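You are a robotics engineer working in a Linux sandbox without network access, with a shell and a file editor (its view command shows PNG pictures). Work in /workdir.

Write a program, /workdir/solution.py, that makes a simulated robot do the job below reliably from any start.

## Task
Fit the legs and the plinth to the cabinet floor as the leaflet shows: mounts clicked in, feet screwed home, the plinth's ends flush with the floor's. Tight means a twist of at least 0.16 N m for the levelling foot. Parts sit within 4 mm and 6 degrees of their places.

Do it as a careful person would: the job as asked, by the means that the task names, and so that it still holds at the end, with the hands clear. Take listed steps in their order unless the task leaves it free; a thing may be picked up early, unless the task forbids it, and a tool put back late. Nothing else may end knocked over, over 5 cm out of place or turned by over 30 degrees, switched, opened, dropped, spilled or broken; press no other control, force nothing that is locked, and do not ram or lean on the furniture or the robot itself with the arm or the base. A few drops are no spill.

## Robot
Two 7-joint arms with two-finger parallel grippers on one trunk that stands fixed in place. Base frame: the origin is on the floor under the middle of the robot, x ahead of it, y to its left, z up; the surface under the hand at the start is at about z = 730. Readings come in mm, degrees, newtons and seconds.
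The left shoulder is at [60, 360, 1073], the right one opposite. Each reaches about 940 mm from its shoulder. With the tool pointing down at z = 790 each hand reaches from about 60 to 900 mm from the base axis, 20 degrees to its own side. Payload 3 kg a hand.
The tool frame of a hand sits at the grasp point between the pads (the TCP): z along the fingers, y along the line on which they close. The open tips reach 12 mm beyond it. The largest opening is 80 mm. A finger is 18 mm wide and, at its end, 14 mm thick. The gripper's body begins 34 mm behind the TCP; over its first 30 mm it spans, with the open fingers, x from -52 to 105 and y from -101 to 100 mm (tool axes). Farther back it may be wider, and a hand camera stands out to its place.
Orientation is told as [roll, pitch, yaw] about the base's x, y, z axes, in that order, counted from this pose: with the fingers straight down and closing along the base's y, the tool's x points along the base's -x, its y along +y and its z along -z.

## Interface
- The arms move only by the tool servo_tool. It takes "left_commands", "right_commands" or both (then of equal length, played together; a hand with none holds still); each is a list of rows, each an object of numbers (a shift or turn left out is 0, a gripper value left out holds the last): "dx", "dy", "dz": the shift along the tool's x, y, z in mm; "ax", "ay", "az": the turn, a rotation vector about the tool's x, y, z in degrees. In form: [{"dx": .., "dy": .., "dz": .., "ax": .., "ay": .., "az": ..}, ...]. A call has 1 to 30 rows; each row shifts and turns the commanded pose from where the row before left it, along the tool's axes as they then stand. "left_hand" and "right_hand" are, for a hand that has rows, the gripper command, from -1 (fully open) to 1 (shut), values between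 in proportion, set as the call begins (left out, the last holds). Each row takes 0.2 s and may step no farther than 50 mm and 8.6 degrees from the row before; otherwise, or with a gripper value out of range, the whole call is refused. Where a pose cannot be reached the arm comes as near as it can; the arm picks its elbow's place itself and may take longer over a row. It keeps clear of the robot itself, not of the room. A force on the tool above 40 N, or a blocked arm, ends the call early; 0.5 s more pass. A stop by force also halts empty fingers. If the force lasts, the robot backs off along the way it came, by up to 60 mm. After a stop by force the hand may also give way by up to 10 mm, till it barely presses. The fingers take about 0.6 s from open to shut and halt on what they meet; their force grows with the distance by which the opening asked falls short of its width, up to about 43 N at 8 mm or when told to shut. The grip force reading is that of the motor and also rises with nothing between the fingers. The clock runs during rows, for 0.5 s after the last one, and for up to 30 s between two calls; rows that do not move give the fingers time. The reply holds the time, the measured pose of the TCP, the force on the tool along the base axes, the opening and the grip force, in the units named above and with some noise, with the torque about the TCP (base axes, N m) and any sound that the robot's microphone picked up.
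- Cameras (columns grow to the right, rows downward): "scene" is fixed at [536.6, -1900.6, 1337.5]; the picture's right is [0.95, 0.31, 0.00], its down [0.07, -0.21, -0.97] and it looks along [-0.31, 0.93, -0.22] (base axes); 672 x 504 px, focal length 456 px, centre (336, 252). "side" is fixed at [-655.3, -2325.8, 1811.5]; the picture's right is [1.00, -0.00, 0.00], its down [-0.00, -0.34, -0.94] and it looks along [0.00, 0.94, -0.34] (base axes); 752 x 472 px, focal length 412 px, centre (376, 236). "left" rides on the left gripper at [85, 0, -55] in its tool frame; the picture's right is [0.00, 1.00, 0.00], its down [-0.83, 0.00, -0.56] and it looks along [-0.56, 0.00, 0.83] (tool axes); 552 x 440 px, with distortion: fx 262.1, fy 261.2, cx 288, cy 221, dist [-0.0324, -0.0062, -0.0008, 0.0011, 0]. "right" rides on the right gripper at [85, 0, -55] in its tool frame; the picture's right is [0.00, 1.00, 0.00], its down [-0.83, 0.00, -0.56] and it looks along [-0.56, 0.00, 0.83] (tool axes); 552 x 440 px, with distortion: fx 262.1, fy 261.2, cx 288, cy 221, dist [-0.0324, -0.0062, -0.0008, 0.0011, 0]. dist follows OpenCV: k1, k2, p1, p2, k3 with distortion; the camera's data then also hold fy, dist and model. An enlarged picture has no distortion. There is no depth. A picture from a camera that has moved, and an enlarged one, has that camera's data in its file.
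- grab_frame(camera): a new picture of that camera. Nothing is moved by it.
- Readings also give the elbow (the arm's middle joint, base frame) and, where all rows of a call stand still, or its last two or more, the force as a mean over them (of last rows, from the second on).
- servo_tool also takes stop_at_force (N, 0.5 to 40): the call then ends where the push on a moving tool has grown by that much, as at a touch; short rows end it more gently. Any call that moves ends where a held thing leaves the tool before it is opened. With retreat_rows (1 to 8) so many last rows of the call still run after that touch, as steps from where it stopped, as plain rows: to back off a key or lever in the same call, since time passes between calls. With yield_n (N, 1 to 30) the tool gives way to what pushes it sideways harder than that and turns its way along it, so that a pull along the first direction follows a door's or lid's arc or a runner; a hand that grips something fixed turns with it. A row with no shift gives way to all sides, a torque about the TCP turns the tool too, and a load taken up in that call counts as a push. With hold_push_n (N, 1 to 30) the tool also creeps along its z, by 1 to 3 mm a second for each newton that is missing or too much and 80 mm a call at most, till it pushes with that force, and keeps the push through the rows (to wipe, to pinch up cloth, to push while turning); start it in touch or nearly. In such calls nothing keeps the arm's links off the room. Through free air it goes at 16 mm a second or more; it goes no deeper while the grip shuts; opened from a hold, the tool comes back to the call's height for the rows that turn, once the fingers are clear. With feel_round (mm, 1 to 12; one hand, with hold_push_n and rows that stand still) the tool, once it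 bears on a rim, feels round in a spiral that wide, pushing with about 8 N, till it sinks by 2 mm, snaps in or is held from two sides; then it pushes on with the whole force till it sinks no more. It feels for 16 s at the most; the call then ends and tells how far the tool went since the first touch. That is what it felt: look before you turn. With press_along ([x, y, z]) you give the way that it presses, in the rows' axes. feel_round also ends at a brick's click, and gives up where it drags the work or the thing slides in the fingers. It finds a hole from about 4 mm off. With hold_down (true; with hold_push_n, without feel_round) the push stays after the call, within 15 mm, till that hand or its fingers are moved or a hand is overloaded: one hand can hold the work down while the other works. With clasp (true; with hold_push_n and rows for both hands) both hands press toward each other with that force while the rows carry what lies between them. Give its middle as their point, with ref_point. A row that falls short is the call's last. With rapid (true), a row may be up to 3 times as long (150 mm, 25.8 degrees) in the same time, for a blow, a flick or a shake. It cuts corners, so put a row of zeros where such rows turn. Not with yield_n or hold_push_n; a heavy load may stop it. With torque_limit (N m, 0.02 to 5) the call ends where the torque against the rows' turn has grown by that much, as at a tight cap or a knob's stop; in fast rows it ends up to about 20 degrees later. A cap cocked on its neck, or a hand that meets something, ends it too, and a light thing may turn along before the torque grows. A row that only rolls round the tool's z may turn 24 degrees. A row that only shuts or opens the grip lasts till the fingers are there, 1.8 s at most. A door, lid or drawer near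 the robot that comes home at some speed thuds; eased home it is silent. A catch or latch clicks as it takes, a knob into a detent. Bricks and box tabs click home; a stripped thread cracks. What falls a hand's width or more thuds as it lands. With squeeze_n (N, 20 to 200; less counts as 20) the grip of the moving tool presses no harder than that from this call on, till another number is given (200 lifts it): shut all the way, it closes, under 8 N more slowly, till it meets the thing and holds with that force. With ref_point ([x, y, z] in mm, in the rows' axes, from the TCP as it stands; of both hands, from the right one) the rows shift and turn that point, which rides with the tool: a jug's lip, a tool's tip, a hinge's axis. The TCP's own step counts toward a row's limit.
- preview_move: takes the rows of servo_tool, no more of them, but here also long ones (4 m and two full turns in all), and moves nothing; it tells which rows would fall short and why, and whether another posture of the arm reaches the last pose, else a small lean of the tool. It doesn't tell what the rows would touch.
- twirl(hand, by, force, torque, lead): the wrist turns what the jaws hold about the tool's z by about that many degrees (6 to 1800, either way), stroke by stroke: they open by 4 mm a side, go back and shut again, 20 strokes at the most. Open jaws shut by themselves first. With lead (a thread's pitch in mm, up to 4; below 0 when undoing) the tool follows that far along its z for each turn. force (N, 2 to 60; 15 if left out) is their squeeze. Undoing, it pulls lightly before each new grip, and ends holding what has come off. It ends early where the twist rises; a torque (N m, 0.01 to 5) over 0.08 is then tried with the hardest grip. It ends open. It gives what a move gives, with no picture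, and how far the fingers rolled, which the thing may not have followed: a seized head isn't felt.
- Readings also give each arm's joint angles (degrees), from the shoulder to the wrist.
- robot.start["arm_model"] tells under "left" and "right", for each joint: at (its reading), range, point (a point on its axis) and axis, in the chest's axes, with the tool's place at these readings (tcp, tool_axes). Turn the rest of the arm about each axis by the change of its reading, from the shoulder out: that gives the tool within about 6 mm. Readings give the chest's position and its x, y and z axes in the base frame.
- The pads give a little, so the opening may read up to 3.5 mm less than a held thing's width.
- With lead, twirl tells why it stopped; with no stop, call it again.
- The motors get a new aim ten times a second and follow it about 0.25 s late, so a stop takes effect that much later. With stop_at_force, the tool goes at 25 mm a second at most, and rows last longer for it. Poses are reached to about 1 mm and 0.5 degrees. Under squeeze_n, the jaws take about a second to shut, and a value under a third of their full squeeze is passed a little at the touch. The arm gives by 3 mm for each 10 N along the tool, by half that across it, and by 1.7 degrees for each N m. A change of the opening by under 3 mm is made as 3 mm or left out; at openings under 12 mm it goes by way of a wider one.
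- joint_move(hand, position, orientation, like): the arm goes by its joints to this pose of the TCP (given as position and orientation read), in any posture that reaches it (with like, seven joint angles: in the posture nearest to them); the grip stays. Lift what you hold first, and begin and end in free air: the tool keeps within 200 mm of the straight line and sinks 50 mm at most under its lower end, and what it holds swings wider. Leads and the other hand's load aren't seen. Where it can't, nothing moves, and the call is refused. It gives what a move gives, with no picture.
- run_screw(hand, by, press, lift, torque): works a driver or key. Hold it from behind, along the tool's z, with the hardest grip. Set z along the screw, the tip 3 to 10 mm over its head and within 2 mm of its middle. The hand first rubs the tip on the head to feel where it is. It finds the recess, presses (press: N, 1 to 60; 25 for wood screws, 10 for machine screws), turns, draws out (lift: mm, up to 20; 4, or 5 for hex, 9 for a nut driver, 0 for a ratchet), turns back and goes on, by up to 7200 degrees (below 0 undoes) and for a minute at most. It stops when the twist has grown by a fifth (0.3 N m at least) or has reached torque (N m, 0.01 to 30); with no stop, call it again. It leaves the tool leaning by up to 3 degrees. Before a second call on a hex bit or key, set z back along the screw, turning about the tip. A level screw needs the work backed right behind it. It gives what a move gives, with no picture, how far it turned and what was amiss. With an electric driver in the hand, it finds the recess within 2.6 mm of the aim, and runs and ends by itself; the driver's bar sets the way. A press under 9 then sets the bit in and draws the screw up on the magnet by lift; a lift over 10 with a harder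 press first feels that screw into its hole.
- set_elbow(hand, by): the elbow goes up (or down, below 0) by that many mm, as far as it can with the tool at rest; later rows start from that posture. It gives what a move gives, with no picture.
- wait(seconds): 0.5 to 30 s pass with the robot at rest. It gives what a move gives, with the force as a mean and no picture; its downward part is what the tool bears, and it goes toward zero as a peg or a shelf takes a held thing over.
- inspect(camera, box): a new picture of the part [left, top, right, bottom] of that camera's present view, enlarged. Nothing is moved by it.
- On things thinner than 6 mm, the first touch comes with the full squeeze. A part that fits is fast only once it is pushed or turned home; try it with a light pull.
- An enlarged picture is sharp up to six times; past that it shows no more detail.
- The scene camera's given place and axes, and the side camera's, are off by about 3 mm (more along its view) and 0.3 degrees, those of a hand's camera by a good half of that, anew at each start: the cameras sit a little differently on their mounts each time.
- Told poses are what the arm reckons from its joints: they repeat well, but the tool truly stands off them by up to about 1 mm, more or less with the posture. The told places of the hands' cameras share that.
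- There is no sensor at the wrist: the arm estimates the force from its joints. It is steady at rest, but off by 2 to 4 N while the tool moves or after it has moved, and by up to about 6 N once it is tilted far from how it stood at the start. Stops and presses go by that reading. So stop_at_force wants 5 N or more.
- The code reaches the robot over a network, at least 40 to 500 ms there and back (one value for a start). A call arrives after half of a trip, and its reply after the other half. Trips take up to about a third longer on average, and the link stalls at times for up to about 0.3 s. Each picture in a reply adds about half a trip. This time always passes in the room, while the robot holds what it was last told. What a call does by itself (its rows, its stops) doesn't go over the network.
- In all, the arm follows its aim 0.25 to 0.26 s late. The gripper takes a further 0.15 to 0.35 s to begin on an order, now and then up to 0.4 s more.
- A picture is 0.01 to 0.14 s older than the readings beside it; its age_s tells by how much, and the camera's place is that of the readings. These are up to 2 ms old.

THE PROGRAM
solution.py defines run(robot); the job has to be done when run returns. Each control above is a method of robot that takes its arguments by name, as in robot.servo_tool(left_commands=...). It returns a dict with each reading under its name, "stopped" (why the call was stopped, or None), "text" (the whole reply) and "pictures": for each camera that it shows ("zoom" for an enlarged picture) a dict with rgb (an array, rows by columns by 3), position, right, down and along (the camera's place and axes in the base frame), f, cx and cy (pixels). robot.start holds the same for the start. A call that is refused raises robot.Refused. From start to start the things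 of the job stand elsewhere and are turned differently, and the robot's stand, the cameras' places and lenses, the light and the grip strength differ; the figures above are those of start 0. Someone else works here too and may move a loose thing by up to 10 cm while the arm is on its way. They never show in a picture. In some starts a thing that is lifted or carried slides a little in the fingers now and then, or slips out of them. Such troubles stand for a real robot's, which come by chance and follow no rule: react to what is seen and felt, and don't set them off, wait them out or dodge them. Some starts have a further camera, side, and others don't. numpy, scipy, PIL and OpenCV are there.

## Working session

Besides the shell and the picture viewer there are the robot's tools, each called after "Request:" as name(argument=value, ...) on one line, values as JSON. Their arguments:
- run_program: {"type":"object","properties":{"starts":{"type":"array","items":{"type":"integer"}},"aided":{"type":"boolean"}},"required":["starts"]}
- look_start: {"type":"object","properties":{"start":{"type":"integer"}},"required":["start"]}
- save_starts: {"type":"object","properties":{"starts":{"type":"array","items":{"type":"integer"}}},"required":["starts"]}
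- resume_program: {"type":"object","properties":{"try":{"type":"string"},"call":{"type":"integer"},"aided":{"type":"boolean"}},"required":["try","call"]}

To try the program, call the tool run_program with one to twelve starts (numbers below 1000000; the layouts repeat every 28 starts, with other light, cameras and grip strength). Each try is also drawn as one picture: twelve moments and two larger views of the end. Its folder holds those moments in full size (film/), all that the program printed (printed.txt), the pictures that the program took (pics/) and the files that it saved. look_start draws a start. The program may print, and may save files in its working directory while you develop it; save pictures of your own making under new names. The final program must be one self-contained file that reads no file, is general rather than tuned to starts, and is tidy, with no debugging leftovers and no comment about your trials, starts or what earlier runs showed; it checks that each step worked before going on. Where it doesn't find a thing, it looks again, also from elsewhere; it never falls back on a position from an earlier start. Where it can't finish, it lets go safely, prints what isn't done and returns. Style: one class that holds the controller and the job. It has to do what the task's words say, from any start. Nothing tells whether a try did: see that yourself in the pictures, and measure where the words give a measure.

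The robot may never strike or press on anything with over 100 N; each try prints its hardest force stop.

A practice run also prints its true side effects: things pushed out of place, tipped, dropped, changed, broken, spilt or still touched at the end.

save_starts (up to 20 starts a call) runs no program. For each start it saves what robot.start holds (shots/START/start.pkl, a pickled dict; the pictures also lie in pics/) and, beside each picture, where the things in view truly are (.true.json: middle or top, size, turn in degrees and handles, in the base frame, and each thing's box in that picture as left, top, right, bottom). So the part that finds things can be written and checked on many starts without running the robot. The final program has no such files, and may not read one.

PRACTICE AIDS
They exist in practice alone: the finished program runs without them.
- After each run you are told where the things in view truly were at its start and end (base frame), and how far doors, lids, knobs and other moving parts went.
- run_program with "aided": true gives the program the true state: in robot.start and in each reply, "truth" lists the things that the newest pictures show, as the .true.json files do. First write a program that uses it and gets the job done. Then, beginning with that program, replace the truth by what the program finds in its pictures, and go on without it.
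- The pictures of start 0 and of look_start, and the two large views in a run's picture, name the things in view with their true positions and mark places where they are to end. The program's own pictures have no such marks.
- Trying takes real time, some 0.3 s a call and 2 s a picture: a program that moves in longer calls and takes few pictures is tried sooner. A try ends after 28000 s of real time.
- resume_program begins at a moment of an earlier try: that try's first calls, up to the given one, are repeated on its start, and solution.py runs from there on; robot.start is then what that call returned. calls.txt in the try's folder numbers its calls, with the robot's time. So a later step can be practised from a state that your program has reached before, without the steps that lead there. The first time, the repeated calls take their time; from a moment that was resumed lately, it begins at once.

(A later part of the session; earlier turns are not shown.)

```bash
cd /workdir && cat dev/p5_ctrl.py | head -520
```

```text
# ---------------------------------------------------------------- the job

CRUISE = TABLE + 220
PARKED = {hand: tool_pose([330, 560 * SIDE[hand], 1120], -80 * SIDE[hand]) for hand in HANDS}
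SURVEY = [(480, 450, 70, False), (480, 150, 70, False), (725, 150, 100, True), (725, 450, 100, True)]

# For each part: how far above home it meets its seat's rim, the push that it needs, how far the tool may slant.
FITS = {"mount": (10.6, 30, 16), "clip": (21.0, 30, 16), "leg": (21.0, 8, 31), "foot": (13.0, 6, 1)}
# How many degrees each part may be turned in the fingers, about the tool's axes.
PLAY = {"mount": (1.5, 5, 2), "clip": (0.05, 5, 0.05), "leg": (1.5, 5, 6), "foot": (1.5, 5, 0.01), "plinth": (0.3, 5, 0.3)}
FOOT_TWIST, FOOT_PITCH = 0.25, 3
STIFFNESS = 2.4  # N for each mm that the arm's aim lies under a tool that bears on something
SPREAD = 0.11  # mm that the tool gives away from the shoulder for each N that it presses down with


class Fitter:
    """Drives the two arms and does the job. A step that goes wrong raises RuntimeError and is tried afresh."""

    def __init__(self, robot):
        self.robot = robot
        self.reading = robot.start
        chest = np.array(robot.start["chest position"], float)
        self.shoulder = {hand: chest + robot.start["arm_model"][hand]["point"][0] for hand in HANDS}
        self.wide = {hand: make_view(robot.start["pictures"][hand]) for hand in HANDS}
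        self.aim = {hand: self.tool(hand) for hand in HANDS}
        self.hand = "left"
        self.floor = self.plinth = self.stand = self.held = None
        self.fixtures, self.loose, self.doubts, self.setbacks, self.sounds = [], [], [], [], ""
        self.fitted = [{} for _ in SEATS]
        self.surveys, self.upset = 0, True

    # ------------------------------------------------------------ moving the working hand

    def command(self, name, **arguments):
        """Calls a control, listens and returns why it was stopped. After a pop, any mount may have come loose."""
        self.reading = getattr(self.robot, name)(**arguments)
        sounds = str(self.reading.get("heard", ""))
        self.sounds += sounds
        for stack in self.fitted:
            if "pop" in sounds and "mount" in stack:
                stack["mount"].fast = False
        dbg_reply(self, name, arguments)  #DBG
        return self.reading["stopped"]

    def tool(self, hand=None):
        hand = hand or self.hand
        angles = Rotation.from_euler("xyz", self.reading[hand + "_orientation"], degrees=True)
        return pose(angles.as_matrix() @ DOWN, self.reading[hand + "_position"])

    def gap(self, hand=None):
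        return self.reading[(hand or self.hand) + "_finger_gap"]

    def force(self):
        return np.array(self.reading[self.hand + "_ft_force"])

    def wrist_yaw(self, hand, tool):
        """The tool's yaw, counted the way round that the wrist can turn, and the angle left to the wrist's stops."""
        midway = heading(tool[:3, 3] - self.shoulder[hand]) - 45 * SIDE[hand]
        off = wrapped(yaw_and_tilt(tool)[0] - midway)
        return midway + off, 164 - abs(off)

    def path(self, goals, step=45.0, turn_step=7.5):
        """The poses on straight lines from the present aim through the goals."""
        poses = [self.aim[self.hand]]
        for goal in goals:
            start = poses[-1]
            (yaw0, _), (yaw1, _) = self.wrist_yaw(self.hand, start), self.wrist_yaw(self.hand, goal)
            tilt0, tilt1 = yaw_and_tilt(start)[1], yaw_and_tilt(goal)[1]
            swing = wrapped(yaw1 - yaw0) if abs(wrapped(yaw1 - yaw0)) < 8 else yaw1 - yaw0
            count = int(max(distance(start, goal) / step, np.hypot(swing, np.linalg.norm(tilt1 - tilt0)) / turn_step)) + 1
            poses += [tool_pose(start[:3, 3] + share * (goal - start)[:3, 3], yaw0 + share * swing,
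                                tilt0 + share * (tilt1 - tilt0)) for share in np.arange(1, count + 1) / count]
        return poses

    def rows(self, poses):
        """The steps from pose to pose. They are taken to a tenth only, so each makes up for the rounding of the last."""
        rows, at = [], poses[0]
        for goal in poses[1:]:
            step = inverse(at) @ goal
            values = np.round(np.r_[step[:3, 3], turn_between(np.eye(4), step)], 1)
            rows.append(dict(zip(ROW_KEYS, values.tolist())))
            at = at @ pose(turn(values[3:], 1), values[:3])
        return {self.hand + "_commands": rows}

    def servo(self, poses, opening=None, touching=False, **options):
        """Plays the poses and keeps track of the arm's aim, which rows count from; it is never told."""
        if opening is not None:
            options[self.hand + "_hand"] = float(np.clip(1 - opening / 40, -1, 1))
        stopped = self.command("servo_tool", **self.rows(poses), **options)
        tool = self.tool()
        aim = min(poses, key=lambda each: distance(each, tool)) if stopped else poses[-1]
        miss, twist = (tool - aim)[:3, 3], turn_between(aim, tool)
        if stopped or "hold_push_n" in options:
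            sunk = self.force()[2] / STIFFNESS if self.force()[2] > 5 else 0
            aim = shifted(aim, miss * (np.abs(miss) > [4, 4, 0]) - sunk * Z)
        elif not touching:
            rotation = turn(twist, 1 if np.linalg.norm(twist) > 0.9 else 0.2) @ aim[:3, :3]
            aim = pose(rotation, aim[:3, 3] + miss * np.where(np.abs(miss) > 1.2, 1, 0.25))
        self.aim[self.hand] = aim
        return stopped

    def move(self, *goals, step=45.0, opening=None):
        """Goes through the poses in straight lines, and once more to the last if it has missed that."""
        for route in (goals, goals[-1:]):
            poses = self.path(route, step)
            for first in range(0, len(poses) - 1, 30):
                stopped = self.servo(poses[first:first + 31], opening)
                if stopped or np.linalg.norm(self.force()) > 20:
                    self.setbacks.append(goals[-1])
                    raise RuntimeError(f"the hand met something: {stopped}")
            if distance(self.tool(), goals[-1]) < 2.5 and angle(self.tool(), goals[-1]) < 2:
                return
        if distance(self.tool(), goals[-1]) > 8 or angle(self.tool(), goals[-1]) > 5:
            self.setbacks.append(goals[-1])
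            raise RuntimeError("the arm fell short")

    def rise(self, by, **options):
        self.move(shifted(self.aim[self.hand], by * Z), **options)

    def lower(self, goal, step=2.0):
        """Goes down till it touches; returns how far above the goal that is."""
        step = max(step, distance(self.aim[self.hand], goal) / 29)
        self.servo(self.path([goal], step), touching=True, stop_at_force=8)
        return self.tool()[2, 3] - goal[2, 3]

    def bear_down(self, force, gap=0.0):
        """Closes a gap and loads the tool. The joints give outward under a load, so the aim goes inward as it sinks."""
        touch = shifted(self.aim[self.hand], -gap * Z)
        inward = unit((self.shoulder[self.hand] - touch[:3, 3]) * [1, 1, 0])
        loaded = shifted(touch, min(force, 22) * (SPREAD * inward - Z / STIFFNESS))
        self.servo(self.path([touch, loaded, loaded], 1.2), touching=True)

    def press(self, force, rows=8):
        aim = self.aim[self.hand]
        self.servo([aim] * (rows + 1), hold_push_n=force, press_along=(-aim[2, :3]).tolist())

    def ease(self):
        """Takes the load off the tool."""
        self.servo(self.path([pose(self.aim[self.hand][:3, :3], self.tool()[:3, 3])], 5), touching=True)

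    def set_fingers(self, opening):
        self.servo([self.aim[self.hand]] * 7, opening, touching=True)

    def hover(self, goal, within):
        """Comes straight down to a pose. A sideways step ends up to half a mm off, so it tries till one ends right."""
        for attempt in range(30):
            self.move(shifted(goal, turn(Z, 137 * attempt) @ [2.5, 0, 4]), shifted(goal, 4 * Z), goal, step=3)
            if apart(goal[:3, 3], self.tool()[:3, 3]) < within + 0.005 * attempt:
                break
        dbg(f"  hover {attempt} miss {np.round((goal - self.tool())[:3, 3], 2)} {np.round(turn_between(self.tool(), goal), 2)}")  #DBG

    def travel(self, hand, goal, opening=None):
        """Takes a hand to a pose, after parking the other."""
        other = OTHER[hand]
        if distance(self.aim[other], PARKED[other]) > 30:
            self.go_over(other, PARKED[other], 80)
        self.go_over(hand, goal, opening)

    def go_over(self, hand, goal, opening=None):
        """Makes a hand the working one and takes it up, over everything and down to a pose."""
        self.hand, start = hand, self.aim[hand]
        if distance(start, goal) < 25 and angle(start, goal) < 20:
            return self.move(goal, opening=opening)
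        room, held = self.floor and self.room(), self.held if self.held and self.held.hand == hand else None
        for height, depth in ((CRUISE, None), (CRUISE, 470), (CRUISE + 110, None), (CRUISE + 110, 470)):
            route = [shifted(end, max(height - end[2, 3], 0) * Z) for end in (start, goal)]
            if depth:
                route[1:1] = [tool_pose([depth, *end[1:3, 3]], yaw_and_tilt(end)[0]) for end in route]
            poses = self.path(route, 30)[len(self.path(route[:1], 30)):]
            if room and any(self.crowding(room, hand, tool, 80, held) > MARGINS[8] for tool in poses):
                dbg("  route crowded")  #DBG
                continue
            poses = self.path(route + [goal], 150, 25)
            text = self.robot.preview_move(**self.rows(poses[:31]))["text"]
            if "short" not in text:
                return self.move(*route, goal, opening=opening)
            dbg(f"  route {ps(goal)} {text[:300]}")  #DBG
        self.setbacks.append(goal)
        raise RuntimeError("no free way for the hand")

    # ------------------------------------------------------------ looking

    def look(self, target=None, span=None, hand=None):
        """A picture by a hand's camera: the whole, or enlarged to that span round a target."""
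        hand = hand or self.hand
        if target is None:
            view = make_view(self.robot.grab_frame(camera=hand)["pictures"][hand])
        else:
            wide = self.wide[hand]
            wide.pose = self.tool(hand) @ CAMERA
            depth = max(apply(inverse(wide.pose), target)[2], 40)
            size = np.clip(span * wide.lens[1, 1] / depth / wide.size[1], 1 / 6, 1) * wide.size
            corner = np.clip(project(wide, target)[0] - size / 2, 0, wide.size - size)
            box = [int(round(value)) for value in (*corner, *(corner + size))]
            view = make_view(self.robot.inspect(camera=hand, box=box)["pictures"]["zoom"])
        view.blockers = [(box_body(np.vstack([finger_boxes(self.gap(each)), PALM_BOXES[:1]])), self.tool(each))
                         for each in sorted({hand, self.hand})]
        return view

    def survey(self):
        """Finds all things on the table, from other viewpoints each time."""
        views, shift = [], np.array([[0, 0, 0], [-45, 55, 0], [25, -55, 0]])[self.surveys % 3]
        self.surveys += 1
        for hand in sorted(HANDS, key=lambda hand: hand != self.hand):
            for x, y, slope, facing_back in SURVEY:
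                self.travel(hand, viewpoint([x, y * SIDE[hand], TABLE] + shift, 450, slope, 0, facing_back), 80)
                views.append(self.look())
        if not self.floor:
            self.find_fixtures(views)
        centre, fitted = middle(self.floor), self.assembly()
        grounds = [(self.workplace(), TABLE + 1, None)]
        for board in self.fixtures[1:]:
            under = footprint(corners(board))
            grounds += [(under, TABLE + 7, 1), (under, corners(board)[:, 2].max(), None)]
        covers = placed([self.plinth, self.fixtures[0]] + fitted)
        bare = zone(centre, -75, 75, -135, 135)
        for thing in fitted:
            bare &= ~footprint(corners(thing), 8)
        grounds.append((bare, FLOOR_TOP, None))
        wanted = {kind: count - sum(thing.kind == kind for thing in fitted) for kind, count in NEEDED.items()}
        before, self.loose = self.loose, find_parts(views, wanted, grounds, covers, self.doubts)
        for index, thing in enumerate(self.loose):
            self.loose[index] = next((old for old in before if old.kind == thing.kind and abs(lean(old.pose) - lean(thing.pose)) < 15
                                      and apart(middle(old), middle(thing)) < 6), thing)
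        dbg_things(self)  #DBG

    def workplace(self):
        """The cells of the table round the floor."""
        return zone(middle(self.floor), -380, 385, -560, 560) & ~footprint(corners(self.fixtures[0]), 10)

    def find_fixtures(self, views):
        """Finds the floor, the leaflet, the plinth and the boards that hold parts."""
        layer = edge_layers(views, [])
        floor = find_fixture(layer, views, "floor", zone((0, 0), 350, 900, -450, 450), FLOOR_TOP - 8)
        leaflet = floor and find_fixture(layer, views, "leaflet", zone(middle(floor), 150, 400, -600, 600), TABLE + 2)
        if not leaflet:
            raise RuntimeError("the floor or the leaflet wasn't seen")
        area = zone(middle(floor), -380, 385, -560, 560) & ~footprint(corners(leaflet), 10) & ~footprint(corners(floor), 30)
        plinth = find_fixture(layer, views, "plinth", area & zone(middle(floor), -300, 300, -300, 300), TABLE + 6)
        if not plinth:
            raise RuntimeError("the plinth wasn't seen")
        boards = [find_fixture(layer, views, kind, area, TABLE) for kind in ("mount board", "leg board")]
        self.floor, self.plinth, self.stand = floor, plinth, plinth.pose
        plinth.in_clips = plinth.seen = False
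        self.fixtures = [leaflet] + [board for board in boards if board]
        for thing, height in zip([floor, *self.fixtures[1:]], (FLOOR_TOP, TABLE, TABLE)):
            thing.pose[2, 3] = height

    def examine(self, thing):
        """Fits a loose part's pose in an enlarged picture, trying all the ways that it may lie."""
        kind, view = thing.kind, self.look(middle(thing), 115)
        view.blockers += placed([other for other in self.standing() if other is not thing and other.kind != "leaflet"])
        upright = lean(thing.pose) < 5
        starts = [thing.pose @ pose(turn(Z, spin)) for spin in (range(0, 90, 15) if kind == "leg" else [0])]
        at, score = best_fit([view], kind, starts, [0.5, 0.5, 10, 4, 4, 1.5] if upright else [8, 8, 10, 4, 4, 2], enough=0.9)
        dbg_fit(view, "examine", kind, at, score, thing.pose)  #DBG
        if score < SURE[kind]:
            level = corners(thing)[:, 2].min()
            starts = [resting(kind, turn(Z, yaw) @ rotation, middle(thing), level)
                      for rotation, period, step, _ in RESTS[kind] for yaw in np.arange(0, period, min(2 * step, period))]
            other = best_fit([view], kind, starts, [6, 6, 12, 6, 6, 2], enough=0.9)
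            dbg_fit(view, "examine-all", kind, *other, thing.pose)  #DBG
            if other[1] > score + 0.08:
                (at, score), thing.pegs_known = other, False
        if score < SEEN[kind]:
            self.doubts.append((kind, middle(thing)))
            self.setbacks.append(self.tool())
            self.loose = [other for other in self.loose if other is not thing]
            raise RuntimeError(f"a {kind} isn't where it was")
        thing.pose = uprighted(kind, at)
        self.settle(thing, view)

    def settle(self, thing, view):
        """Takes the camera's error of depth out of a part's pose: it rests on the table or a board, or in a hole."""
        ground = height_maps(middle(self.floor), placed([self.floor] + self.fixtures[1:]))[0][cells(middle(thing))][0]
        levels = np.array([TABLE] if ground == TABLE else [TABLE + 7 * (lean(thing.pose) < 5), ground])
        misses = levels - corners(thing)[:, 2].min()
        miss, ray = misses[np.abs(misses).argmin()], middle(thing) - view.pose[:3, 3]
        if abs(miss) < 4.5:
            thing.pose = shifted(thing.pose, miss * ray / ray[2])

    def see_held(self, view):
        """Fits the held part's pose in the hand; it may have slid."""
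        held, tool = self.held, self.tool()
        slides = (0, 0), (0, 3), (0, -3), (0, 7), (4, 0), (-4, 0), (8, 0), (-8, 0), (0, -7), (0, 13)
        starts = [tool @ shifted(held.grip, [dx, 0, dz]) for dx, dz in slides]
        starts += [tool @ pose(turn(Y, swing)) @ held.grip for swing in (12, -12, 25, -25)]
        at, score = best_fit([view], held.kind, starts, [*PLAY[held.kind], 4, 2, 4], tool[:3, :3], 0.88)
        dbg_fit(view, "held", held.kind, at, score, starts[0])  #DBG
        if score < SEEN[held.kind]:
            raise RuntimeError(f"the {held.kind} isn't in the hand as it should be")
        held.grip = inverse(tool) @ at

    def see_pegs(self):
        """Shows the held mount, side on, to the parked hand's camera, to tell which way its pegs run."""
        held, other = self.held, OTHER[self.hand]
        eye = PARKED[other] @ CAMERA
        ahead = unit(eye[:3, 2] * [1, 1, 0])
        for away in (450, 400, 500):
            spot = eye[:3, 3] + away * ahead - 200 * Z
            tools = [pose(turn(np.cross(ahead, Z), -20) @ turn(Z, heading(ahead) + spin), spot) @ inverse(held.grip)
                     for spin in range(0, 360, 90)]
            self.travel(self.hand, min(tools, key=lambda tool: self.strain(self.hand, tool) + 0.01 * angle(tool, self.tool())))
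            self.check_grip()
            view, expected = self.look(spot, 100, other), self.tool() @ held.grip
            starts = [shifted(expected @ pose(turn(Z, spin)), dz * Z) for dz in (0, -6, 6) for spin in (0, 90)]
            at, score = best_fit([view], "mount", starts, [3, 3, 3, 5, 5, 5], enough=0.75)
            at = at if angle(at, expected) < 45 else at @ pose(turn(Z, -90))
            along, across = (edge_score([view], PEGS, at @ pose(turn(Z, spin))) for spin in (0, 90))
            dbg_fit(view, f"pegs {along:.2f} {across:.2f}", "mount", at @ pose(turn(Z, 90 * (across > along))), score, expected)  #DBG
            if abs(along - across) > 0.25 and max(along, across) > 0.45:
                held.grip, held.pegs_known = held.grip @ pose(turn(Z, 90 * (across > along))), True
                return
        raise RuntimeError("the mount's pegs weren't seen")

    # ------------------------------------------------------------ planning

    def assembly(self):
        return [thing for seat in self.fitted for thing in seat.values()]

    def standing(self):
        things = [self.floor, self.plinth] + self.fixtures + self.loose + self.assembly()
        return [thing for thing in things if thing is not self.held]

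    def room(self, without=(), extra=()):
        things = [thing for thing in self.standing() if not any(thing is other for other in without)]
        return height_maps(middle(self.floor), placed(things + list(extra)) + [(JIG, self.floor.pose), (STAND, self.stand)])

    def crowding(self, room, hand, tool, gap, held=None):
        points = [arm_points(tool, self.shoulder[hand]) - 2 * Z, apply(tool, finger_points(min(gap, 80)))]
        if held:
            points.append(apply(tool @ held.grip, SHAPES[held.kind].skin))
        return crowding(room, np.vstack(points))

    def strain(self, hand, tool):
        """The cost of a pose for the arm: endless out of reach, and raised where things went wrong before."""
        stretch = np.linalg.norm(wrist_centre(tool, self.shoulder[hand]) - self.shoulder[hand])
        spare = self.wrist_yaw(hand, tool)[1] if 255 < stretch < 716 else 0
        if spare < 15:
            return np.inf
        setbacks = sum(apart(tool[:3, 3], other[:3, 3]) < 40 and angle(tool, other) < 25 for other in self.setbacks)
        return (max(stretch - 680, 0) / 25 + max(330 - stretch, 0) / 50 + max(90 - spare, 0) / 100
                + 0.02 * (180 - lean(tool)) + 1.5 * setbacks)

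    def placing(self, room, hand, grip, width, targets, like=None):
        """The cost and the best of the target poses for a part that the hand holds with this grip."""
        tools = [target @ inverse(grip) for target in targets]
        costs = [self.strain(hand, tool) + (0 if like is None else 0.03 * angle(like, tool) + 0.02 * distance(like, tool))
                 for tool in tools]
        best = np.inf, None
        for index in np.argsort(costs):
            if costs[index] >= best[0]:
                break
            cost = costs[index] + self.crowding(room, hand, tools[index], width + 10)
            best = min(best, (cost, targets[index]), key=lambda option: option[0])
        return best

    def plan(self, thing, targets, most_slant, like=None, room=None):
        """The best way to grip a part so that it can be put in one of the target poses, or None."""
        room = room or self.room([thing])
        options = [(grasp.cost + self.strain(hand, grasp.tool) + 0.3 * (hand != self.hand)
                    + (0 if like is None else 0.03 * angle(like, grasp.tool)), hand, grasp)
                   for grasp in grasps(thing, most_slant) for hand in HANDS]
        best, least, since = None, np.inf, 0
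        for cost, hand, grasp in sorted(options, key=lambda option: option[0]):
            if cost >= least or since > 30:
                break
            for rise in (0, 3, 6, 8.5):
                tool = shifted(grasp.tool, rise * grasp.back)
                way = [shifted(tool, out * grasp.back) for out in ((0, 20, 40, 60) if grasp.back[2] < 0.998 else (0,))]
                total = cost + 0.15 * rise + max(self.crowding(room, hand, each, grasp.width + 14) for each in way)
                if total < least and grips_cleanly(thing, tool, grasp):
                    total += self.placing(room, hand, inverse(tool) @ thing.pose, grasp.width, targets)[0] if targets else 0
                    since += best is not None
                    if total < least:
                        least, best = total, Record(cost=total, thing=thing, hand=hand, tool=tool, back=grasp.back,
                                                    width=grasp.width)
        return best

    def free_spots(self, thing, hands):
        """Places on the open table, in easy reach of these hands, to set a part down."""
        free = ndimage.distance_transform_edt(self.room([thing])[0] <= TABLE) * CELL
        near = {hand: np.hypot(GRID_X[:, None] - at[0], GRID_Y - at[1]) for hand, at in self.shoulder.items()}
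        easy = {hand: (away > 350) & (away < 740) for hand, away in near.items()}
        usable = zone(middle(self.floor), -325, 100, -510, 510) & (free > 45) & np.any([easy[hand] for hand in hands], 0)
        worth = (np.minimum(free, 85) + 12 * (easy["left"] & easy["right"]) + 0.01 * GRID_X[:, None]
                 - 0.02 * np.abs(GRID_Y - middle(thing)[1])) * usable
        spots = []
        while len(spots) < 6 and worth.max() > 0:
            row, column = np.unravel_index(worth.argmax(), worth.shape)
            spots.append(np.array([GRID_X[row], GRID_Y[column]]))
            worth[np.hypot(GRID_X[:, None] - spots[-1][0], GRID_Y - spots[-1][1]) < 70] = 0
        return spots

    def homes(self, kind, seat):
        """The poses in which a part sits right on a seat."""
        place = self.floor.pose @ pose(position=(*SEATS[seat], 0))
        if "mount" in self.fitted[seat]:
            place = pose(place[:3, :3], self.fitted[seat]["mount"].pose[:3, 3])
        height, yaws = {"mount": (0, (90, 270)), "clip": (PLATE, (180,)), "leg": (PLATE, range(0, 360, 90)),
                        "foot": (PLATE + LEG_LENGTH, range(0, 360, 15))}[kind]
        return [place @ pose(turn(Z, yaw), height * Z) for yaw in yaws]

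    # ------------------------------------------------------------ handling parts

    def check_grip(self):
        if abs(self.gap() - self.held.width + 1) > 4.5:
            raise RuntimeError(f"the {self.held.kind} isn't between the fingers")

    def pick(self, plan, targets, most_slant):
        """Looks at a part from close by and takes it up. False if the look leaves no way to take it."""
        thing = plan.thing
        for _ in range(3):
            dbg_plan(plan)  #DBG
            self.travel(plan.hand, shifted(plan.tool, 65 * plan.back), 80)
            self.examine(thing)
            before, plan = plan, self.plan(thing, targets, most_slant, like=plan.tool)
            if not plan:
                return False
            if plan.hand == before.hand and angle(plan.tool, before.tool) < 25:
                break
        self.take(plan)
        return True

    def grip(self, plan):
        """Comes down round a thing and shuts the fingers on it."""
        thing = plan.thing
        self.travel(plan.hand, shifted(plan.tool, 65 * plan.back), plan.width + 14)
        above = max(corners(thing)[:, 2].max() - plan.tool[2, 3] + 22, 30)
        self.move(shifted(plan.tool, above * plan.back), step=10)
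        if not any(self.lower(plan.tool, step=5) < 1.5 for _ in range(2)):
            self.setbacks.append(plan.tool)
            raise RuntimeError(f"the fingers met something on the way to a {thing.kind}")
        self.set_fingers(0)
        self.held, thing.grip, thing.width, thing.hand = thing, inverse(plan.tool) @ thing.pose, plan.width, plan.hand
        self.check_grip()

    def take(self, plan):
        """Grips a loose thing and lifts it."""
        self.loose = [other for other in self.loose if other is not plan.thing]
        self.grip(plan)
        self.rise(40, step=10)
        self.check_grip()

    def bring(self, targets, height, aside=0.0):
        """Carries the held part over the best of its target poses, and that far away from the camera; returns it."""
        held, room = self.held, self.room()
        like = self.tool() if min(apart(self.tool()[:3, 3], target[:3, 3]) for target in targets) < 70 else None
        target = self.placing(room, self.hand, held.grip, held.width, targets, like)[1]
        if target is None:
            raise RuntimeError(f"the hand has no room to put the {held.kind} in place")
        tool = target @ inverse(held.grip)
        self.travel(self.hand, shifted(tool, height * Z - aside * unit(tool[:3, 0] * [1, 1, 0])))
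        self.check_grip()
        return target

    def release(self):
        """Opens the fingers and lifts them off."""
        self.ease()
        self.set_fingers(self.held.width + 10)
        self.held = None
        self.rise(65, step=15)

    def set_down(self, targets):
        """Sets the held part down on the table."""
        held = self.held
        self.bring(targets, 50)
        self.see_held(self.look(apply(self.tool() @ held.grip, SHAPES[held.kind].middle), 115))
        goal = self.bring(targets, 40) @ inverse(held.grip)
        self.move(shifted(goal, 8 * Z), step=10)
        self.lower(shifted(goal, -6 * Z))
        held.pose, held.moves = self.tool() @ held.grip, held.moves + 1
        self.loose.append(held)
        self.release()
        self.examine(held)

    def table_poses(self, thing, hands, rotation=np.eye(3)):
        return [resting(thing.kind, turn(Z, yaw) @ rotation, spot, TABLE)
                for spot in self.free_spots(thing, hands) for yaw in range(0, 360, 30)]

    def fetch(self, thing, hands=HANDS):
        """Sets a part down in the clear, in reach of these hands and as upright as one move allows."""
        for rotation, *_ in sorted(RESTS[thing.kind], key=lambda rest: lean(rest[0])):
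            if lean(rotation) < lean(thing.pose) + 10:
                targets = self.table_poses(thing, hands, rotation)
                plan = targets and self.plan(thing, targets, 180)
                if plan:
                    if self.pick(plan, targets, 180):
                        self.set_down(targets)
                    return True
        return False

    def make_way(self, things, hands=HANDS):
        """Fetches one of these parts, or else a neighbour that is in the hand's way."""
        neighbours = [other for other in self.loose if any(0 < apart(middle(other), middle(thing)) < 150 for thing in things)]
        options = [(thing, hands) for thing in things] + [(thing, HANDS) for thing in things + neighbours]
        if not any(self.fetch(*option) for option in sorted(options, key=lambda option: option[0].moves // 2)):
            raise RuntimeError("no part that is needed can be gripped")

    def recover(self):
        """Gets the hand clear and empty. A part that is in its seat stays there; any other is lowered onto the table."""
        self.hand = self.held.hand if self.held else self.hand
        held, self.held = self.held if self.gap() > 4 else None, None
        self.aim[self.hand] = shifted(self.tool(), -max(self.force()[2], 0) / STIFFNESS * Z)
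        self.ease()
        if held and not any(held is thing for thing in self.assembly()):
            self.rise(max(CRUISE - self.tool()[2, 3], 0), step=20)
            held.pose = self.tool() @ held.grip
            for spot in self.free_spots(held, [self.hand])[:1]:
                self.travel(self.hand, tool_pose([*spot, TABLE + 110], yaw_and_tilt(self.tool())[0]))
                self.lower(shifted(self.aim[self.hand], -96 * Z))
        if held:
            self.set_fingers(self.gap() + 12)
        self.rise(max(CRUISE - self.tool()[2, 3], 0), step=20)

    # ------------------------------------------------------------ fitting

    def support(self, seat):
```

```bash
cd /workdir && sed -n 520,760p dev/p5_ctrl.py; cat dev/p6_plinth.py dev/p7_work.py dev/p9_run.py
```

```text
    def support(self, seat):
        """The thing that takes the held part on this seat."""
        stack = self.fitted[seat]
        return {"mount": self.floor, "foot": stack.get("leg")}.get(self.held.kind, stack.get("mount"))

    def see_support(self, view, under, above):
        """Fits the pose of the floor or of a fitted part, which another thing in a pose partly hides; None if unseen."""
        view.blockers += [above] + placed(thing for thing in self.assembly() if thing is not under)
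        starts = [shifted(under.pose, [dx, dy, 0]) for dx, dy in ((0, 0), (4, 0), (-4, 0), (0, 4), (0, -4))]
        slack = [0.05, 0.05, 0.3, 3, 3, 3] if under is self.floor else [0.3, 0.3, 0.5, 3, 3, 3]
        at, score = best_fit([view], under.kind, starts, slack, enough=SURE[under.kind])
        dbg_fit(view, "seat", under.kind, at, score, under.pose)  #DBG
        return at if score > SEEN[under.kind] else None

    def sight(self, seat):
        """Sees the held part and its seat in one picture, so that the camera's errors cancel; returns the home."""
        held, under = self.held, self.support(seat)
        for _ in range(3):
            home = self.bring(self.homes(held.kind, seat), FITS[held.kind][0] + 35, 30)
            rim = home[:3, 3] + (21 * Z if under.kind == "mount" else 0)
            part = apply(self.tool() @ held.grip, SHAPES[held.kind].middle * (held.kind != "leg"))
            view, grip = self.look((rim + part) / 2, 125), held.grip
            self.see_held(view)
            if distance(grip, held.grip) < 6 and angle(grip, held.grip) < 7:
                break
        at = self.see_support(view, under, (SHAPES[held.kind], self.tool() @ held.grip))
        if at is None:
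            raise RuntimeError(f"the seat for a {held.kind} wasn't seen")
        return shifted(home, apply(at @ inverse(under.pose), rim) - rim)

    def side_viewpoints(self, target, under):
        """Poses from which the idle hand sees a point from low down, across the working hand's line of sight."""
        other, room, options = OTHER[self.hand], self.room(), []
        sight = unit(self.tool()[:3, 0] * [1, 1, 0])
        blockers = placed(thing for thing in self.standing() if thing is not under and thing is not self.floor)
        blockers.append((box_body(PALM_BOXES), self.tool()))
        points = target + np.c_[np.tile(circle(18, sides=6), (2, 1)), np.repeat([-8, 8], 6)]
        for slope, bearing, away in product((10, 17, 25), range(0, 360, 15), (320, 390)):
            tool, toward = viewpoint(target, away, slope, bearing), turn(Z, bearing) @ X
            aslant, inward = abs(toward @ sight), toward[1] * SIDE[self.hand]
            if aslant < 0.72 and inward > 0.2 and self.strain(other, tool) < np.inf:
                covered = blocked(Record(pose=tool @ CAMERA, blockers=blockers), points).mean()
                options.append((self.strain(other, tool) + 10 * covered + 3 * aslant + slope / 20 + away / 200 - inward, tool))
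        options.sort(key=lambda option: option[0])
        return (tool for _, tool in options if self.crowding(room, other, tool, 80) == 0)

    def post_idle_hand(self, tool):
        """Takes the idle hand to a pose while the working hand stays where it is."""
        hand = self.hand
        try:
            self.go_over(OTHER[hand], tool, 80)
        finally:
            self.hand = hand

    def way_home(self, view, under, home):
        """The held part's pose in a picture and the way from there to its home; None if either isn't seen."""
        held, tool = self.held, self.tool()
        part, score = best_fit([view], held.kind, [tool @ held.grip], [*PLAY[held.kind], 2, 2, 2], tool[:3, :3])
        dbg_fit(view, "line", held.kind, part, score, tool @ held.grip)  #DBG
        at = self.see_support(view, under, (SHAPES[held.kind], part)) if score > SEEN[held.kind] else None
        return None if at is None else (part, apply(at @ inverse(under.pose), home) - part[:3, 3])

    def line_up(self, seat):
        """The way home for the part that hovers over a seat, seen by the idle hand from the side and by its own."""
        held, under = self.held, self.support(seat)
        home = self.homes(held.kind, seat)[0][:3, 3]
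        rim = home + (21 * Z if under.kind == "mount" else 0)
        own = self.look(rim, 110)
        self.see_held(own)
        front = self.way_home(own, under, home)
        for tool in islice(self.side_viewpoints(rim, under), 0, 12, 4):
            self.post_idle_hand(tool)
            view = self.look(rim, 75, OTHER[self.hand])
            side = self.way_home(view, under, home)
            if side:
                break
            self.setbacks.append(tool)
        else:
            raise RuntimeError(f"the {held.kind} and its seat weren't seen from the side")
        rays = [unit(rim - each.pose[:3, 3]) for each in (own, view)]
        lines = [unit(np.cross(Z, ray)) for ray in rays]
        lines.append(np.cross(rays[1], lines[1]))
        shares = [lines[0] @ (front or side)[1] * bool(front), lines[1] @ side[1], lines[2] @ side[1]]
        held.grip[:3, :3] = self.tool()[:3, :3].T @ side[0][:3, :3]
        return np.linalg.solve(lines, shares)

    def enter(self, home):
        """Brings the held part down onto or into its seat. True if it has gone in."""
        kind = self.held.kind
        rim, push, _ = FITS[kind]
        goal = home @ inverse(self.held.grip)
        self.hover(shifted(goal, (rim + 5) * Z), 0.17 if kind == "clip" else 0.3)
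        self.sounds = ""
        if kind == "clip":
            self.bear_down(push, self.tool()[2, 3] - goal[2, 3] - rim)
            dbg(f"bear {np.round((self.tool() @ self.held.grip - home)[:3, 3], 2)} {self.force()}")  #DBG
            self.press(push)
        else:
            any(self.lower(shifted(goal, -4 * Z), 1) < rim + 7 for _ in range(2))
        self.check_grip()
        dbg(f"enter {kind} {np.round((self.tool() @ self.held.grip - home)[:3, 3], 2)} (rim {rim}) {self.force()}")  #DBG
        if self.tool()[2, 3] < goal[2, 3] + rim - 3.5:
            return True
        self.ease()
        self.rise(5)
        return False

    def insert(self, seat):
        """Gets the held part into its seat and returns its home. A part that has caught on the rim is never pulled off."""
        kind = self.held.kind
        rim, home = FITS[kind][0], self.sight(seat)
        self.move(*(shifted(home @ inverse(self.held.grip), (rim + height) * Z) for height in (16, 6)), step=10)
        if kind != "clip" and self.enter(home):
            return home
        for attempt in range(5):
            way = self.line_up(seat)
            dbg(f"way {np.round(way + rim * Z, 2)}")  #DBG
            if attempt and way[2] + rim > -2:
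                self.lower(shifted(self.aim[self.hand], -10 * Z), 1)
                return home
            home = pose(home[:3, :3], (self.tool() @ self.held.grip)[:3, 3] + way)
            if self.enter(home):
                return home
        raise RuntimeError(f"the {kind} found no way in")

    def screw_home(self):
        """Screws the held foot in; True if it has come tight."""
        for _ in range(5):
            stopped = self.command("twirl", hand=self.hand, by=720, force=20, torque=FOOT_TWIST, lead=FOOT_PITCH)
            self.aim[self.hand] = self.tool()
            if stopped:
                return "torque" in stopped
        return False

    def drive(self, stack):
        """Pushes or screws the held part home, and with it the mount under it, and lets go."""
        held, mount = self.held, stack["mount"]
        push = FITS[held.kind][1] if mount.fast else FITS["mount"][1]
        if self.force()[2] < 10:
            self.bear_down(push)
        self.press(push, 10)
        if not mount.fast and "snap" not in self.sounds:
            self.servo(self.path([shifted(self.aim[self.hand], -3 * Z)] * 4, 1), touching=True)
        dbg(f"pressed {np.round((self.tool() @ held.grip - held.pose)[:3, 3], 2)} {self.force()} {self.sounds}")  #DBG
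        mount.fast = mount.fast or "snap" in self.sounds or held is not mount or held.tries > 0
        if not held.fast and held.kind == "foot":
            self.ease()
            held.fast = self.screw_home()
            dbg(f"screwed {np.round((self.tool() @ held.grip - held.pose)[:3, 3], 2)}")  #DBG
        held.tries += 1
        self.release()

    def secure(self, stack):
        """Looks whether the newest part on a seat sits right. One that is high or not fast is driven home again."""
        thing = list(stack.values())[-1]
        kind, tool = thing.kind, thing.pose @ inverse(thing.grip)
        if kind == "foot" and thing.hand == self.hand and apart(tool[:3, 3], self.tool()[:3, 3]) < 10:
            tool = tool_pose(tool[:3, 3], yaw_and_tilt(self.tool())[0])
        for height in (65, 95):
            self.travel(thing.hand, shifted(tool, height * Z), 80 if height > 65 else thing.width + 10)
            view = self.look(middle(thing), 115)
            view.blockers += placed(other for other in [self.floor] + self.assembly() if other is not thing)
            starts = [shifted(thing.pose, dz * Z) for dz in (0, 4, 8, 13, 19)]
            at, score = best_fit([view], kind, starts, [1, 1, 2, 0.6, 0.6, 6], enough=SURE[kind])
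            dbg_fit(view, "fitted", kind, at, score, thing.pose)  #DBG
            if score > SEEN[kind] and apart(at[:3, 3], thing.pose[:3, 3]) < 3:
                break
        else:
            del stack[kind]
            raise RuntimeError(f"a {kind} isn't in its seat")
        high = at[2, 3] - thing.pose[2, 3]
        thing.seen = high < 2.5
        if not (thing.seen and all(part.fast for part in stack.values())):
            thing.fast, thing.seen, self.sounds = thing.fast and (thing.seen or kind in ("clip", "leg")), False, ""
            home, thing.pose = thing.pose, shifted(thing.pose, max(high, 0) * Z)
            try:
                self.grip(Record(thing=thing, hand=thing.hand, tool=shifted(tool, max(high, 0) * Z), back=Z, width=thing.width))
            finally:
                thing.pose = home
            self.drive(stack)

    def fit_part(self, kind):
        """One try to fit the next part of a kind, or to bring one to where it can be taken."""
        seats = [seat for seat in (FRONT if kind == "clip" else range(len(SEATS))) if kind not in self.fitted[seat]]
        homes, slant = self.homes(kind, seats[0]), FITS[kind][2]
        things = [thing for thing in self.loose if thing.kind == kind]
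        if not things:
            raise RuntimeError(f"no {kind} was seen")
        in_the_way = [thing for thing in self.loose if apart(middle(thing), homes[0][:3, 3]) < 65 and thing.kind != kind]
        if in_the_way:
            return self.make_way(in_the_way)

        def targets(thing):
            return homes + [home @ pose(turn(Z, 90)) for home in homes if kind == "mount" and not thing.pegs_known]

        plans = [plan for plan in (self.plan(thing, targets(thing), slant) for thing in things) if plan]
        if not plans:
            hands = [hand for hand in HANDS if apart(self.shoulder[hand], homes[0][:3, 3]) < 785]
            return self.make_way(things, hands or HANDS)
        plan = min(plans, key=lambda plan: plan.cost)
        thing = plan.thing
        if not self.pick(plan, targets(thing), slant):
            return
        if kind == "mount" and not thing.pegs_known:
            self.see_pegs()
        room = self.room()
        costs = {seat: self.placing(room, self.hand, thing.grip, thing.width, self.homes(kind, seat))[0] for seat in seats}
        seat = min(seats, key=lambda seat: max(costs[seat], 6))
        if costs[seat] == np.inf:
            return self.set_down(self.table_poses(thing, [self.hand]))
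        thing.pose, thing.fast, thing.seen, thing.tries = self.insert(seat), kind in ("clip", "leg"), False, 0
        self.fitted[seat][kind] = thing
        self.drive(self.fitted[seat])

    def bring_near(self):
        """Fetches one leg or foot that the hands couldn't take once the legs stand in the way. False if there is none."""
        later = [Record(kind=kind, pose=self.homes(kind, seat)[0]) for kind in ("leg", "foot") for seat in range(len(SEATS))]
        room = self.room(self.loose, later)
        plans = [(thing, self.plan(thing, [], FITS[thing.kind][2], room=room)) for thing in self.loose if thing.moves < 2]
        awkward = [thing for thing, plan in plans if not plan or plan.cost > 3]
        dbg(f"awkward {[(t.kind, np.round(middle(t)).tolist(), p and round(p.cost, 1)) for t, p in plans if not p or p.cost > 2]}")  #DBG
        awkward.sort(key=lambda thing: (thing.kind != "leg", middle(thing)[0]))
        return any(self.fetch(thing) for thing in awkward)


    # ------------------------------------------------------------ the plinth

    def plinth_homes(self):
        centre = np.mean([self.fitted[seat]["mount"].pose[:3, 3] for seat in FRONT], 0)
        return [pose(self.floor.pose[:3, :3], centre) @ pose(turn(Z, yaw), (-CHANNEL, 0, PLATE + 3.1)) for yaw in (0, 180)]

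    def see_plinth(self, expected):
        """The plinth's pose at the clips, by how it stands to one of them in the idle hand's pictures from the front."""
        viewer, room = OTHER[self.hand], self.room()
        along = max(SEATS[seat][1] * SIDE[viewer] for seat in FRONT) * SIDE[viewer]
        clip = self.plinth_homes()[0] @ pose(turn(Z, 180), (CHANNEL, along, -3.1))
        target = np.r_[clip[0, 3] - CHANNEL, clip[1, 3] + 20 * SIDE[viewer], (clip[2, 3] + expected[2, 3]) / 2 + 35]
        options = [(bearing / 15 + slope / 30 + away / 200, viewpoint(target, away, slope, -bearing * SIDE[viewer]))
                   for slope, bearing, away in product((35, 45, 55, 65), (22, 32, 45), (330, 400))]
        pivot = pose(position=69 * Z)
        starts = [shifted(expected, [0, dy, dz]) @ pivot @ pose(turn(X, swing)) @ inverse(pivot)
                  for swing in (0, 3, -3, 7, -7, 12, -12) for dy, dz in ((0, 0), (7, 0), (-7, 0), (0, 7), (0, -7))]
        for _ in range(3):
            tool = min(options, key=lambda option: option[0] + self.strain(viewer, option[1])
                       + 3 * self.crowding(room, viewer, option[1], 80))[1]
            self.post_idle_hand(tool)
            wide, close = self.look(hand=viewer), self.look(target, 170, viewer)
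            hands = close.blockers
            wide.blockers = close.blockers = hands + placed(self.fitted[seat]["clip"] for seat in FRONT)
            at, score = best_fit([wide, close], "plinth", starts, [5, 0.2, 0.1, 0.02, 6, 6], enough=SURE["plinth"])
            for view in (wide, close): dbg_fit(view, "plinth", "plinth", at, score, expected)  #DBG
            close.blockers = hands + [(SHAPES["plinth"], at)] + placed(thing for thing in self.assembly() if thing.kind != "clip")
            seen, sure = best_fit([close], "clip", [shifted(clip, dy * Y) for dy in (0, 3, -3)], [0.02] * 4 + [3, 3])
            dbg_fit(close, "plinth", "clip", seen, sure, clip)  #DBG
            if score > SEEN["plinth"] and sure > SEEN["clip"]:
                return shifted(at, (clip - seen)[:3, 3])
            self.setbacks.append(tool)
        raise RuntimeError("the plinth wasn't seen at its clips")

    def plinth_misses(self, at):
        """How far the plinth stands out along the floor, and how far its higher end lies above the channel's bottom."""
        ends = apply(inverse(self.plinth_homes()[0]) @ at, [[0, -150, 0], [0, 150, 0]])
        dbg(f"plinth misses {np.round(ends - [[0, y, 0] for y in np.sign(ends[:, 1]) * 150], 1).tolist()}")  #DBG
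        return ends[:, 1].mean(), ends[:, 2].max()

    def take_plinth(self):
        """Looks at the plinth from just above it and lifts it out of its stand, or out of the clips."""
        plinth, homes = self.plinth, self.plinth_homes()
        room = self.room([plinth])
        plan = self.plan(plinth, homes, 46, room=room)
        if plan:
            dbg_plan(plan)  #DBG
            self.travel(plan.hand, shifted(plan.tool, 65 * plan.back), 80)
            view = self.look()
            starts = [plinth.pose @ pose(position=across * X) for across in (0, 4, -4, 8, -8)]
            at, score = best_fit([view], "plinth", starts, [0.05, 0.05, 1, 3, 3, 0.5], enough=SURE["plinth"])
            dbg_fit(view, "stand", "plinth", at, score, plinth.pose)  #DBG
            if score < SEEN["plinth"]:
                self.setbacks.append(plan.tool)
                raise RuntimeError("the plinth isn't where it was")
            plinth.pose, self.stand = at, self.stand if plinth.in_clips else at
            plan = self.plan(plinth, homes, 46, like=plan.tool, room=room)
        if not plan:
            return self.make_way([thing for thing in self.loose if apart(middle(thing), middle(plinth)) < 250])
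        self.take(plan)

    def see_held_plinth(self):
        """Updates the held plinth's pose in the hand; True if it is as expected."""
        plinth, grip = self.held, self.held.grip
        seen = inverse(self.tool()) @ self.see_plinth(self.tool() @ grip)
        swing = turn_between(grip, seen)[1]
        plinth.grip = pose(turn(Y, swing) @ grip[:3, :3], [seen[0, 3], grip[1, 3], seen[2, 3]])
        dbg(f"plinth in hand {np.round((seen - grip)[:3, 3], 1)} {np.round(turn_between(grip, seen), 1)}")  #DBG
        return distance(grip, plinth.grip) < 3 and abs(swing) < 1

    def set_plinth(self):
        """Leans the held plinth against the clips' tall backs, which lines it up with their channels, and pushes it down."""
        plinth, back = self.held, self.floor.pose[:3, 0]
        home = self.bring(self.plinth_homes(), 58)
        for attempt in range(4):
            for _ in range(3):
                steady = self.see_held_plinth()
                goal = home @ inverse(plinth.grip)
                self.move(shifted(goal, 45 * Z - 5 * back), step=10)
                if steady:
                    break
            self.move(shifted(goal, 23 * Z - 5 * back), step=4)
            for height in (23, 8):
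                self.servo(self.path([shifted(goal, height * Z + (4 + attempt) * back)], 1.5), touching=True)
                dbg(f"plinth {height} {np.round((self.tool() - goal)[:3, 3], 1)} {np.round(turn_between(goal, self.tool()), 1)} {self.force()}")  #DBG
            self.ease()
            self.press(30, 14)
            dbg(f"plinth pressed {np.round((self.tool() - goal)[:3, 3], 1)} {np.round(turn_between(goal, self.tool()), 1)} {self.force()}")  #DBG
            self.ease()
            self.check_grip()
            self.see_held_plinth()
            along, high = self.plinth_misses(self.tool() @ plinth.grip)
            if abs(along) < 2.2 and high < 3:
                plinth.pose, plinth.in_clips = shifted(home, along * self.floor.pose[:3, 1]), True
                return self.release()
            self.move(shifted(goal, 45 * Z), step=4)
        raise RuntimeError("the plinth didn't go into its clips")

    def fit_plinth(self):
        """One try to fit the plinth, and a look whether it sits right with the hand off it."""
        plinth = self.plinth
        if plinth.in_clips:
            plinth.pose = self.see_plinth(plinth.pose)
            along, high = self.plinth_misses(plinth.pose)
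            plinth.seen = abs(along) < 2.8 and high < 3.3
        if not plinth.seen:
            self.take_plinth()
            if self.held:
                self.set_plinth()
    # ------------------------------------------------------------ the whole job

    def count(self, kind):
        return sum(kind in stack for stack in self.fitted)

    def left_to_do(self):
        done = [thing.kind for thing in self.assembly() if thing.seen and thing.fast]
        left = [kind for kind, count in NEEDED.items() for _ in range(count - done.count(kind))]
        return left + ["plinth"] * (not (self.plinth and self.plinth.seen))

    def advance(self):
        """Does the next step of the job."""
        if self.upset:
            self.recover()
            self.survey()
            self.upset = False
        doubtful = [stack for stack in self.fitted if not all(thing.seen and thing.fast for thing in stack.values())]
        kind = self.left_to_do()[0]
        if doubtful:
            self.secure(doubtful[0])
        elif kind == "plinth":
            self.fit_plinth()
        elif kind != "leg" or self.count("leg") or not self.bring_near():
            self.fit_part(kind)

    def work(self):
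        """Advances till the job is done or no longer gets on; after a setback the table is surveyed again."""
        for hand in reversed(HANDS):
            self.hand = hand
            self.move(shifted(self.tool(), (PARKED[hand][2, 3] - self.tool()[2, 3]) * Z), PARKED[hand], opening=80)
        self.carry_on()

    def carry_on(self):
        least, idle = np.inf, 0
        while self.left_to_do() and idle < 22:
            idle = 0 if len(self.left_to_do()) < least else idle + 1
            least = min(least, len(self.left_to_do()))
            dbg_state(self)  #DBG
            try:
                self.advance()
            except (RuntimeError, self.robot.Refused) as trouble:
                print(f"Setback: {trouble}.")
                self.upset = True
        try:
            self.recover()
            self.travel(self.hand, PARKED[self.hand], 80)
        except (RuntimeError, self.robot.Refused) as trouble:
            print(f"The hand couldn't be parked: {trouble}.")
        print("Not done: " + ", ".join(self.left_to_do()) if self.left_to_do() else "Done.")


def run(robot):
    Fitter(robot).work()
```

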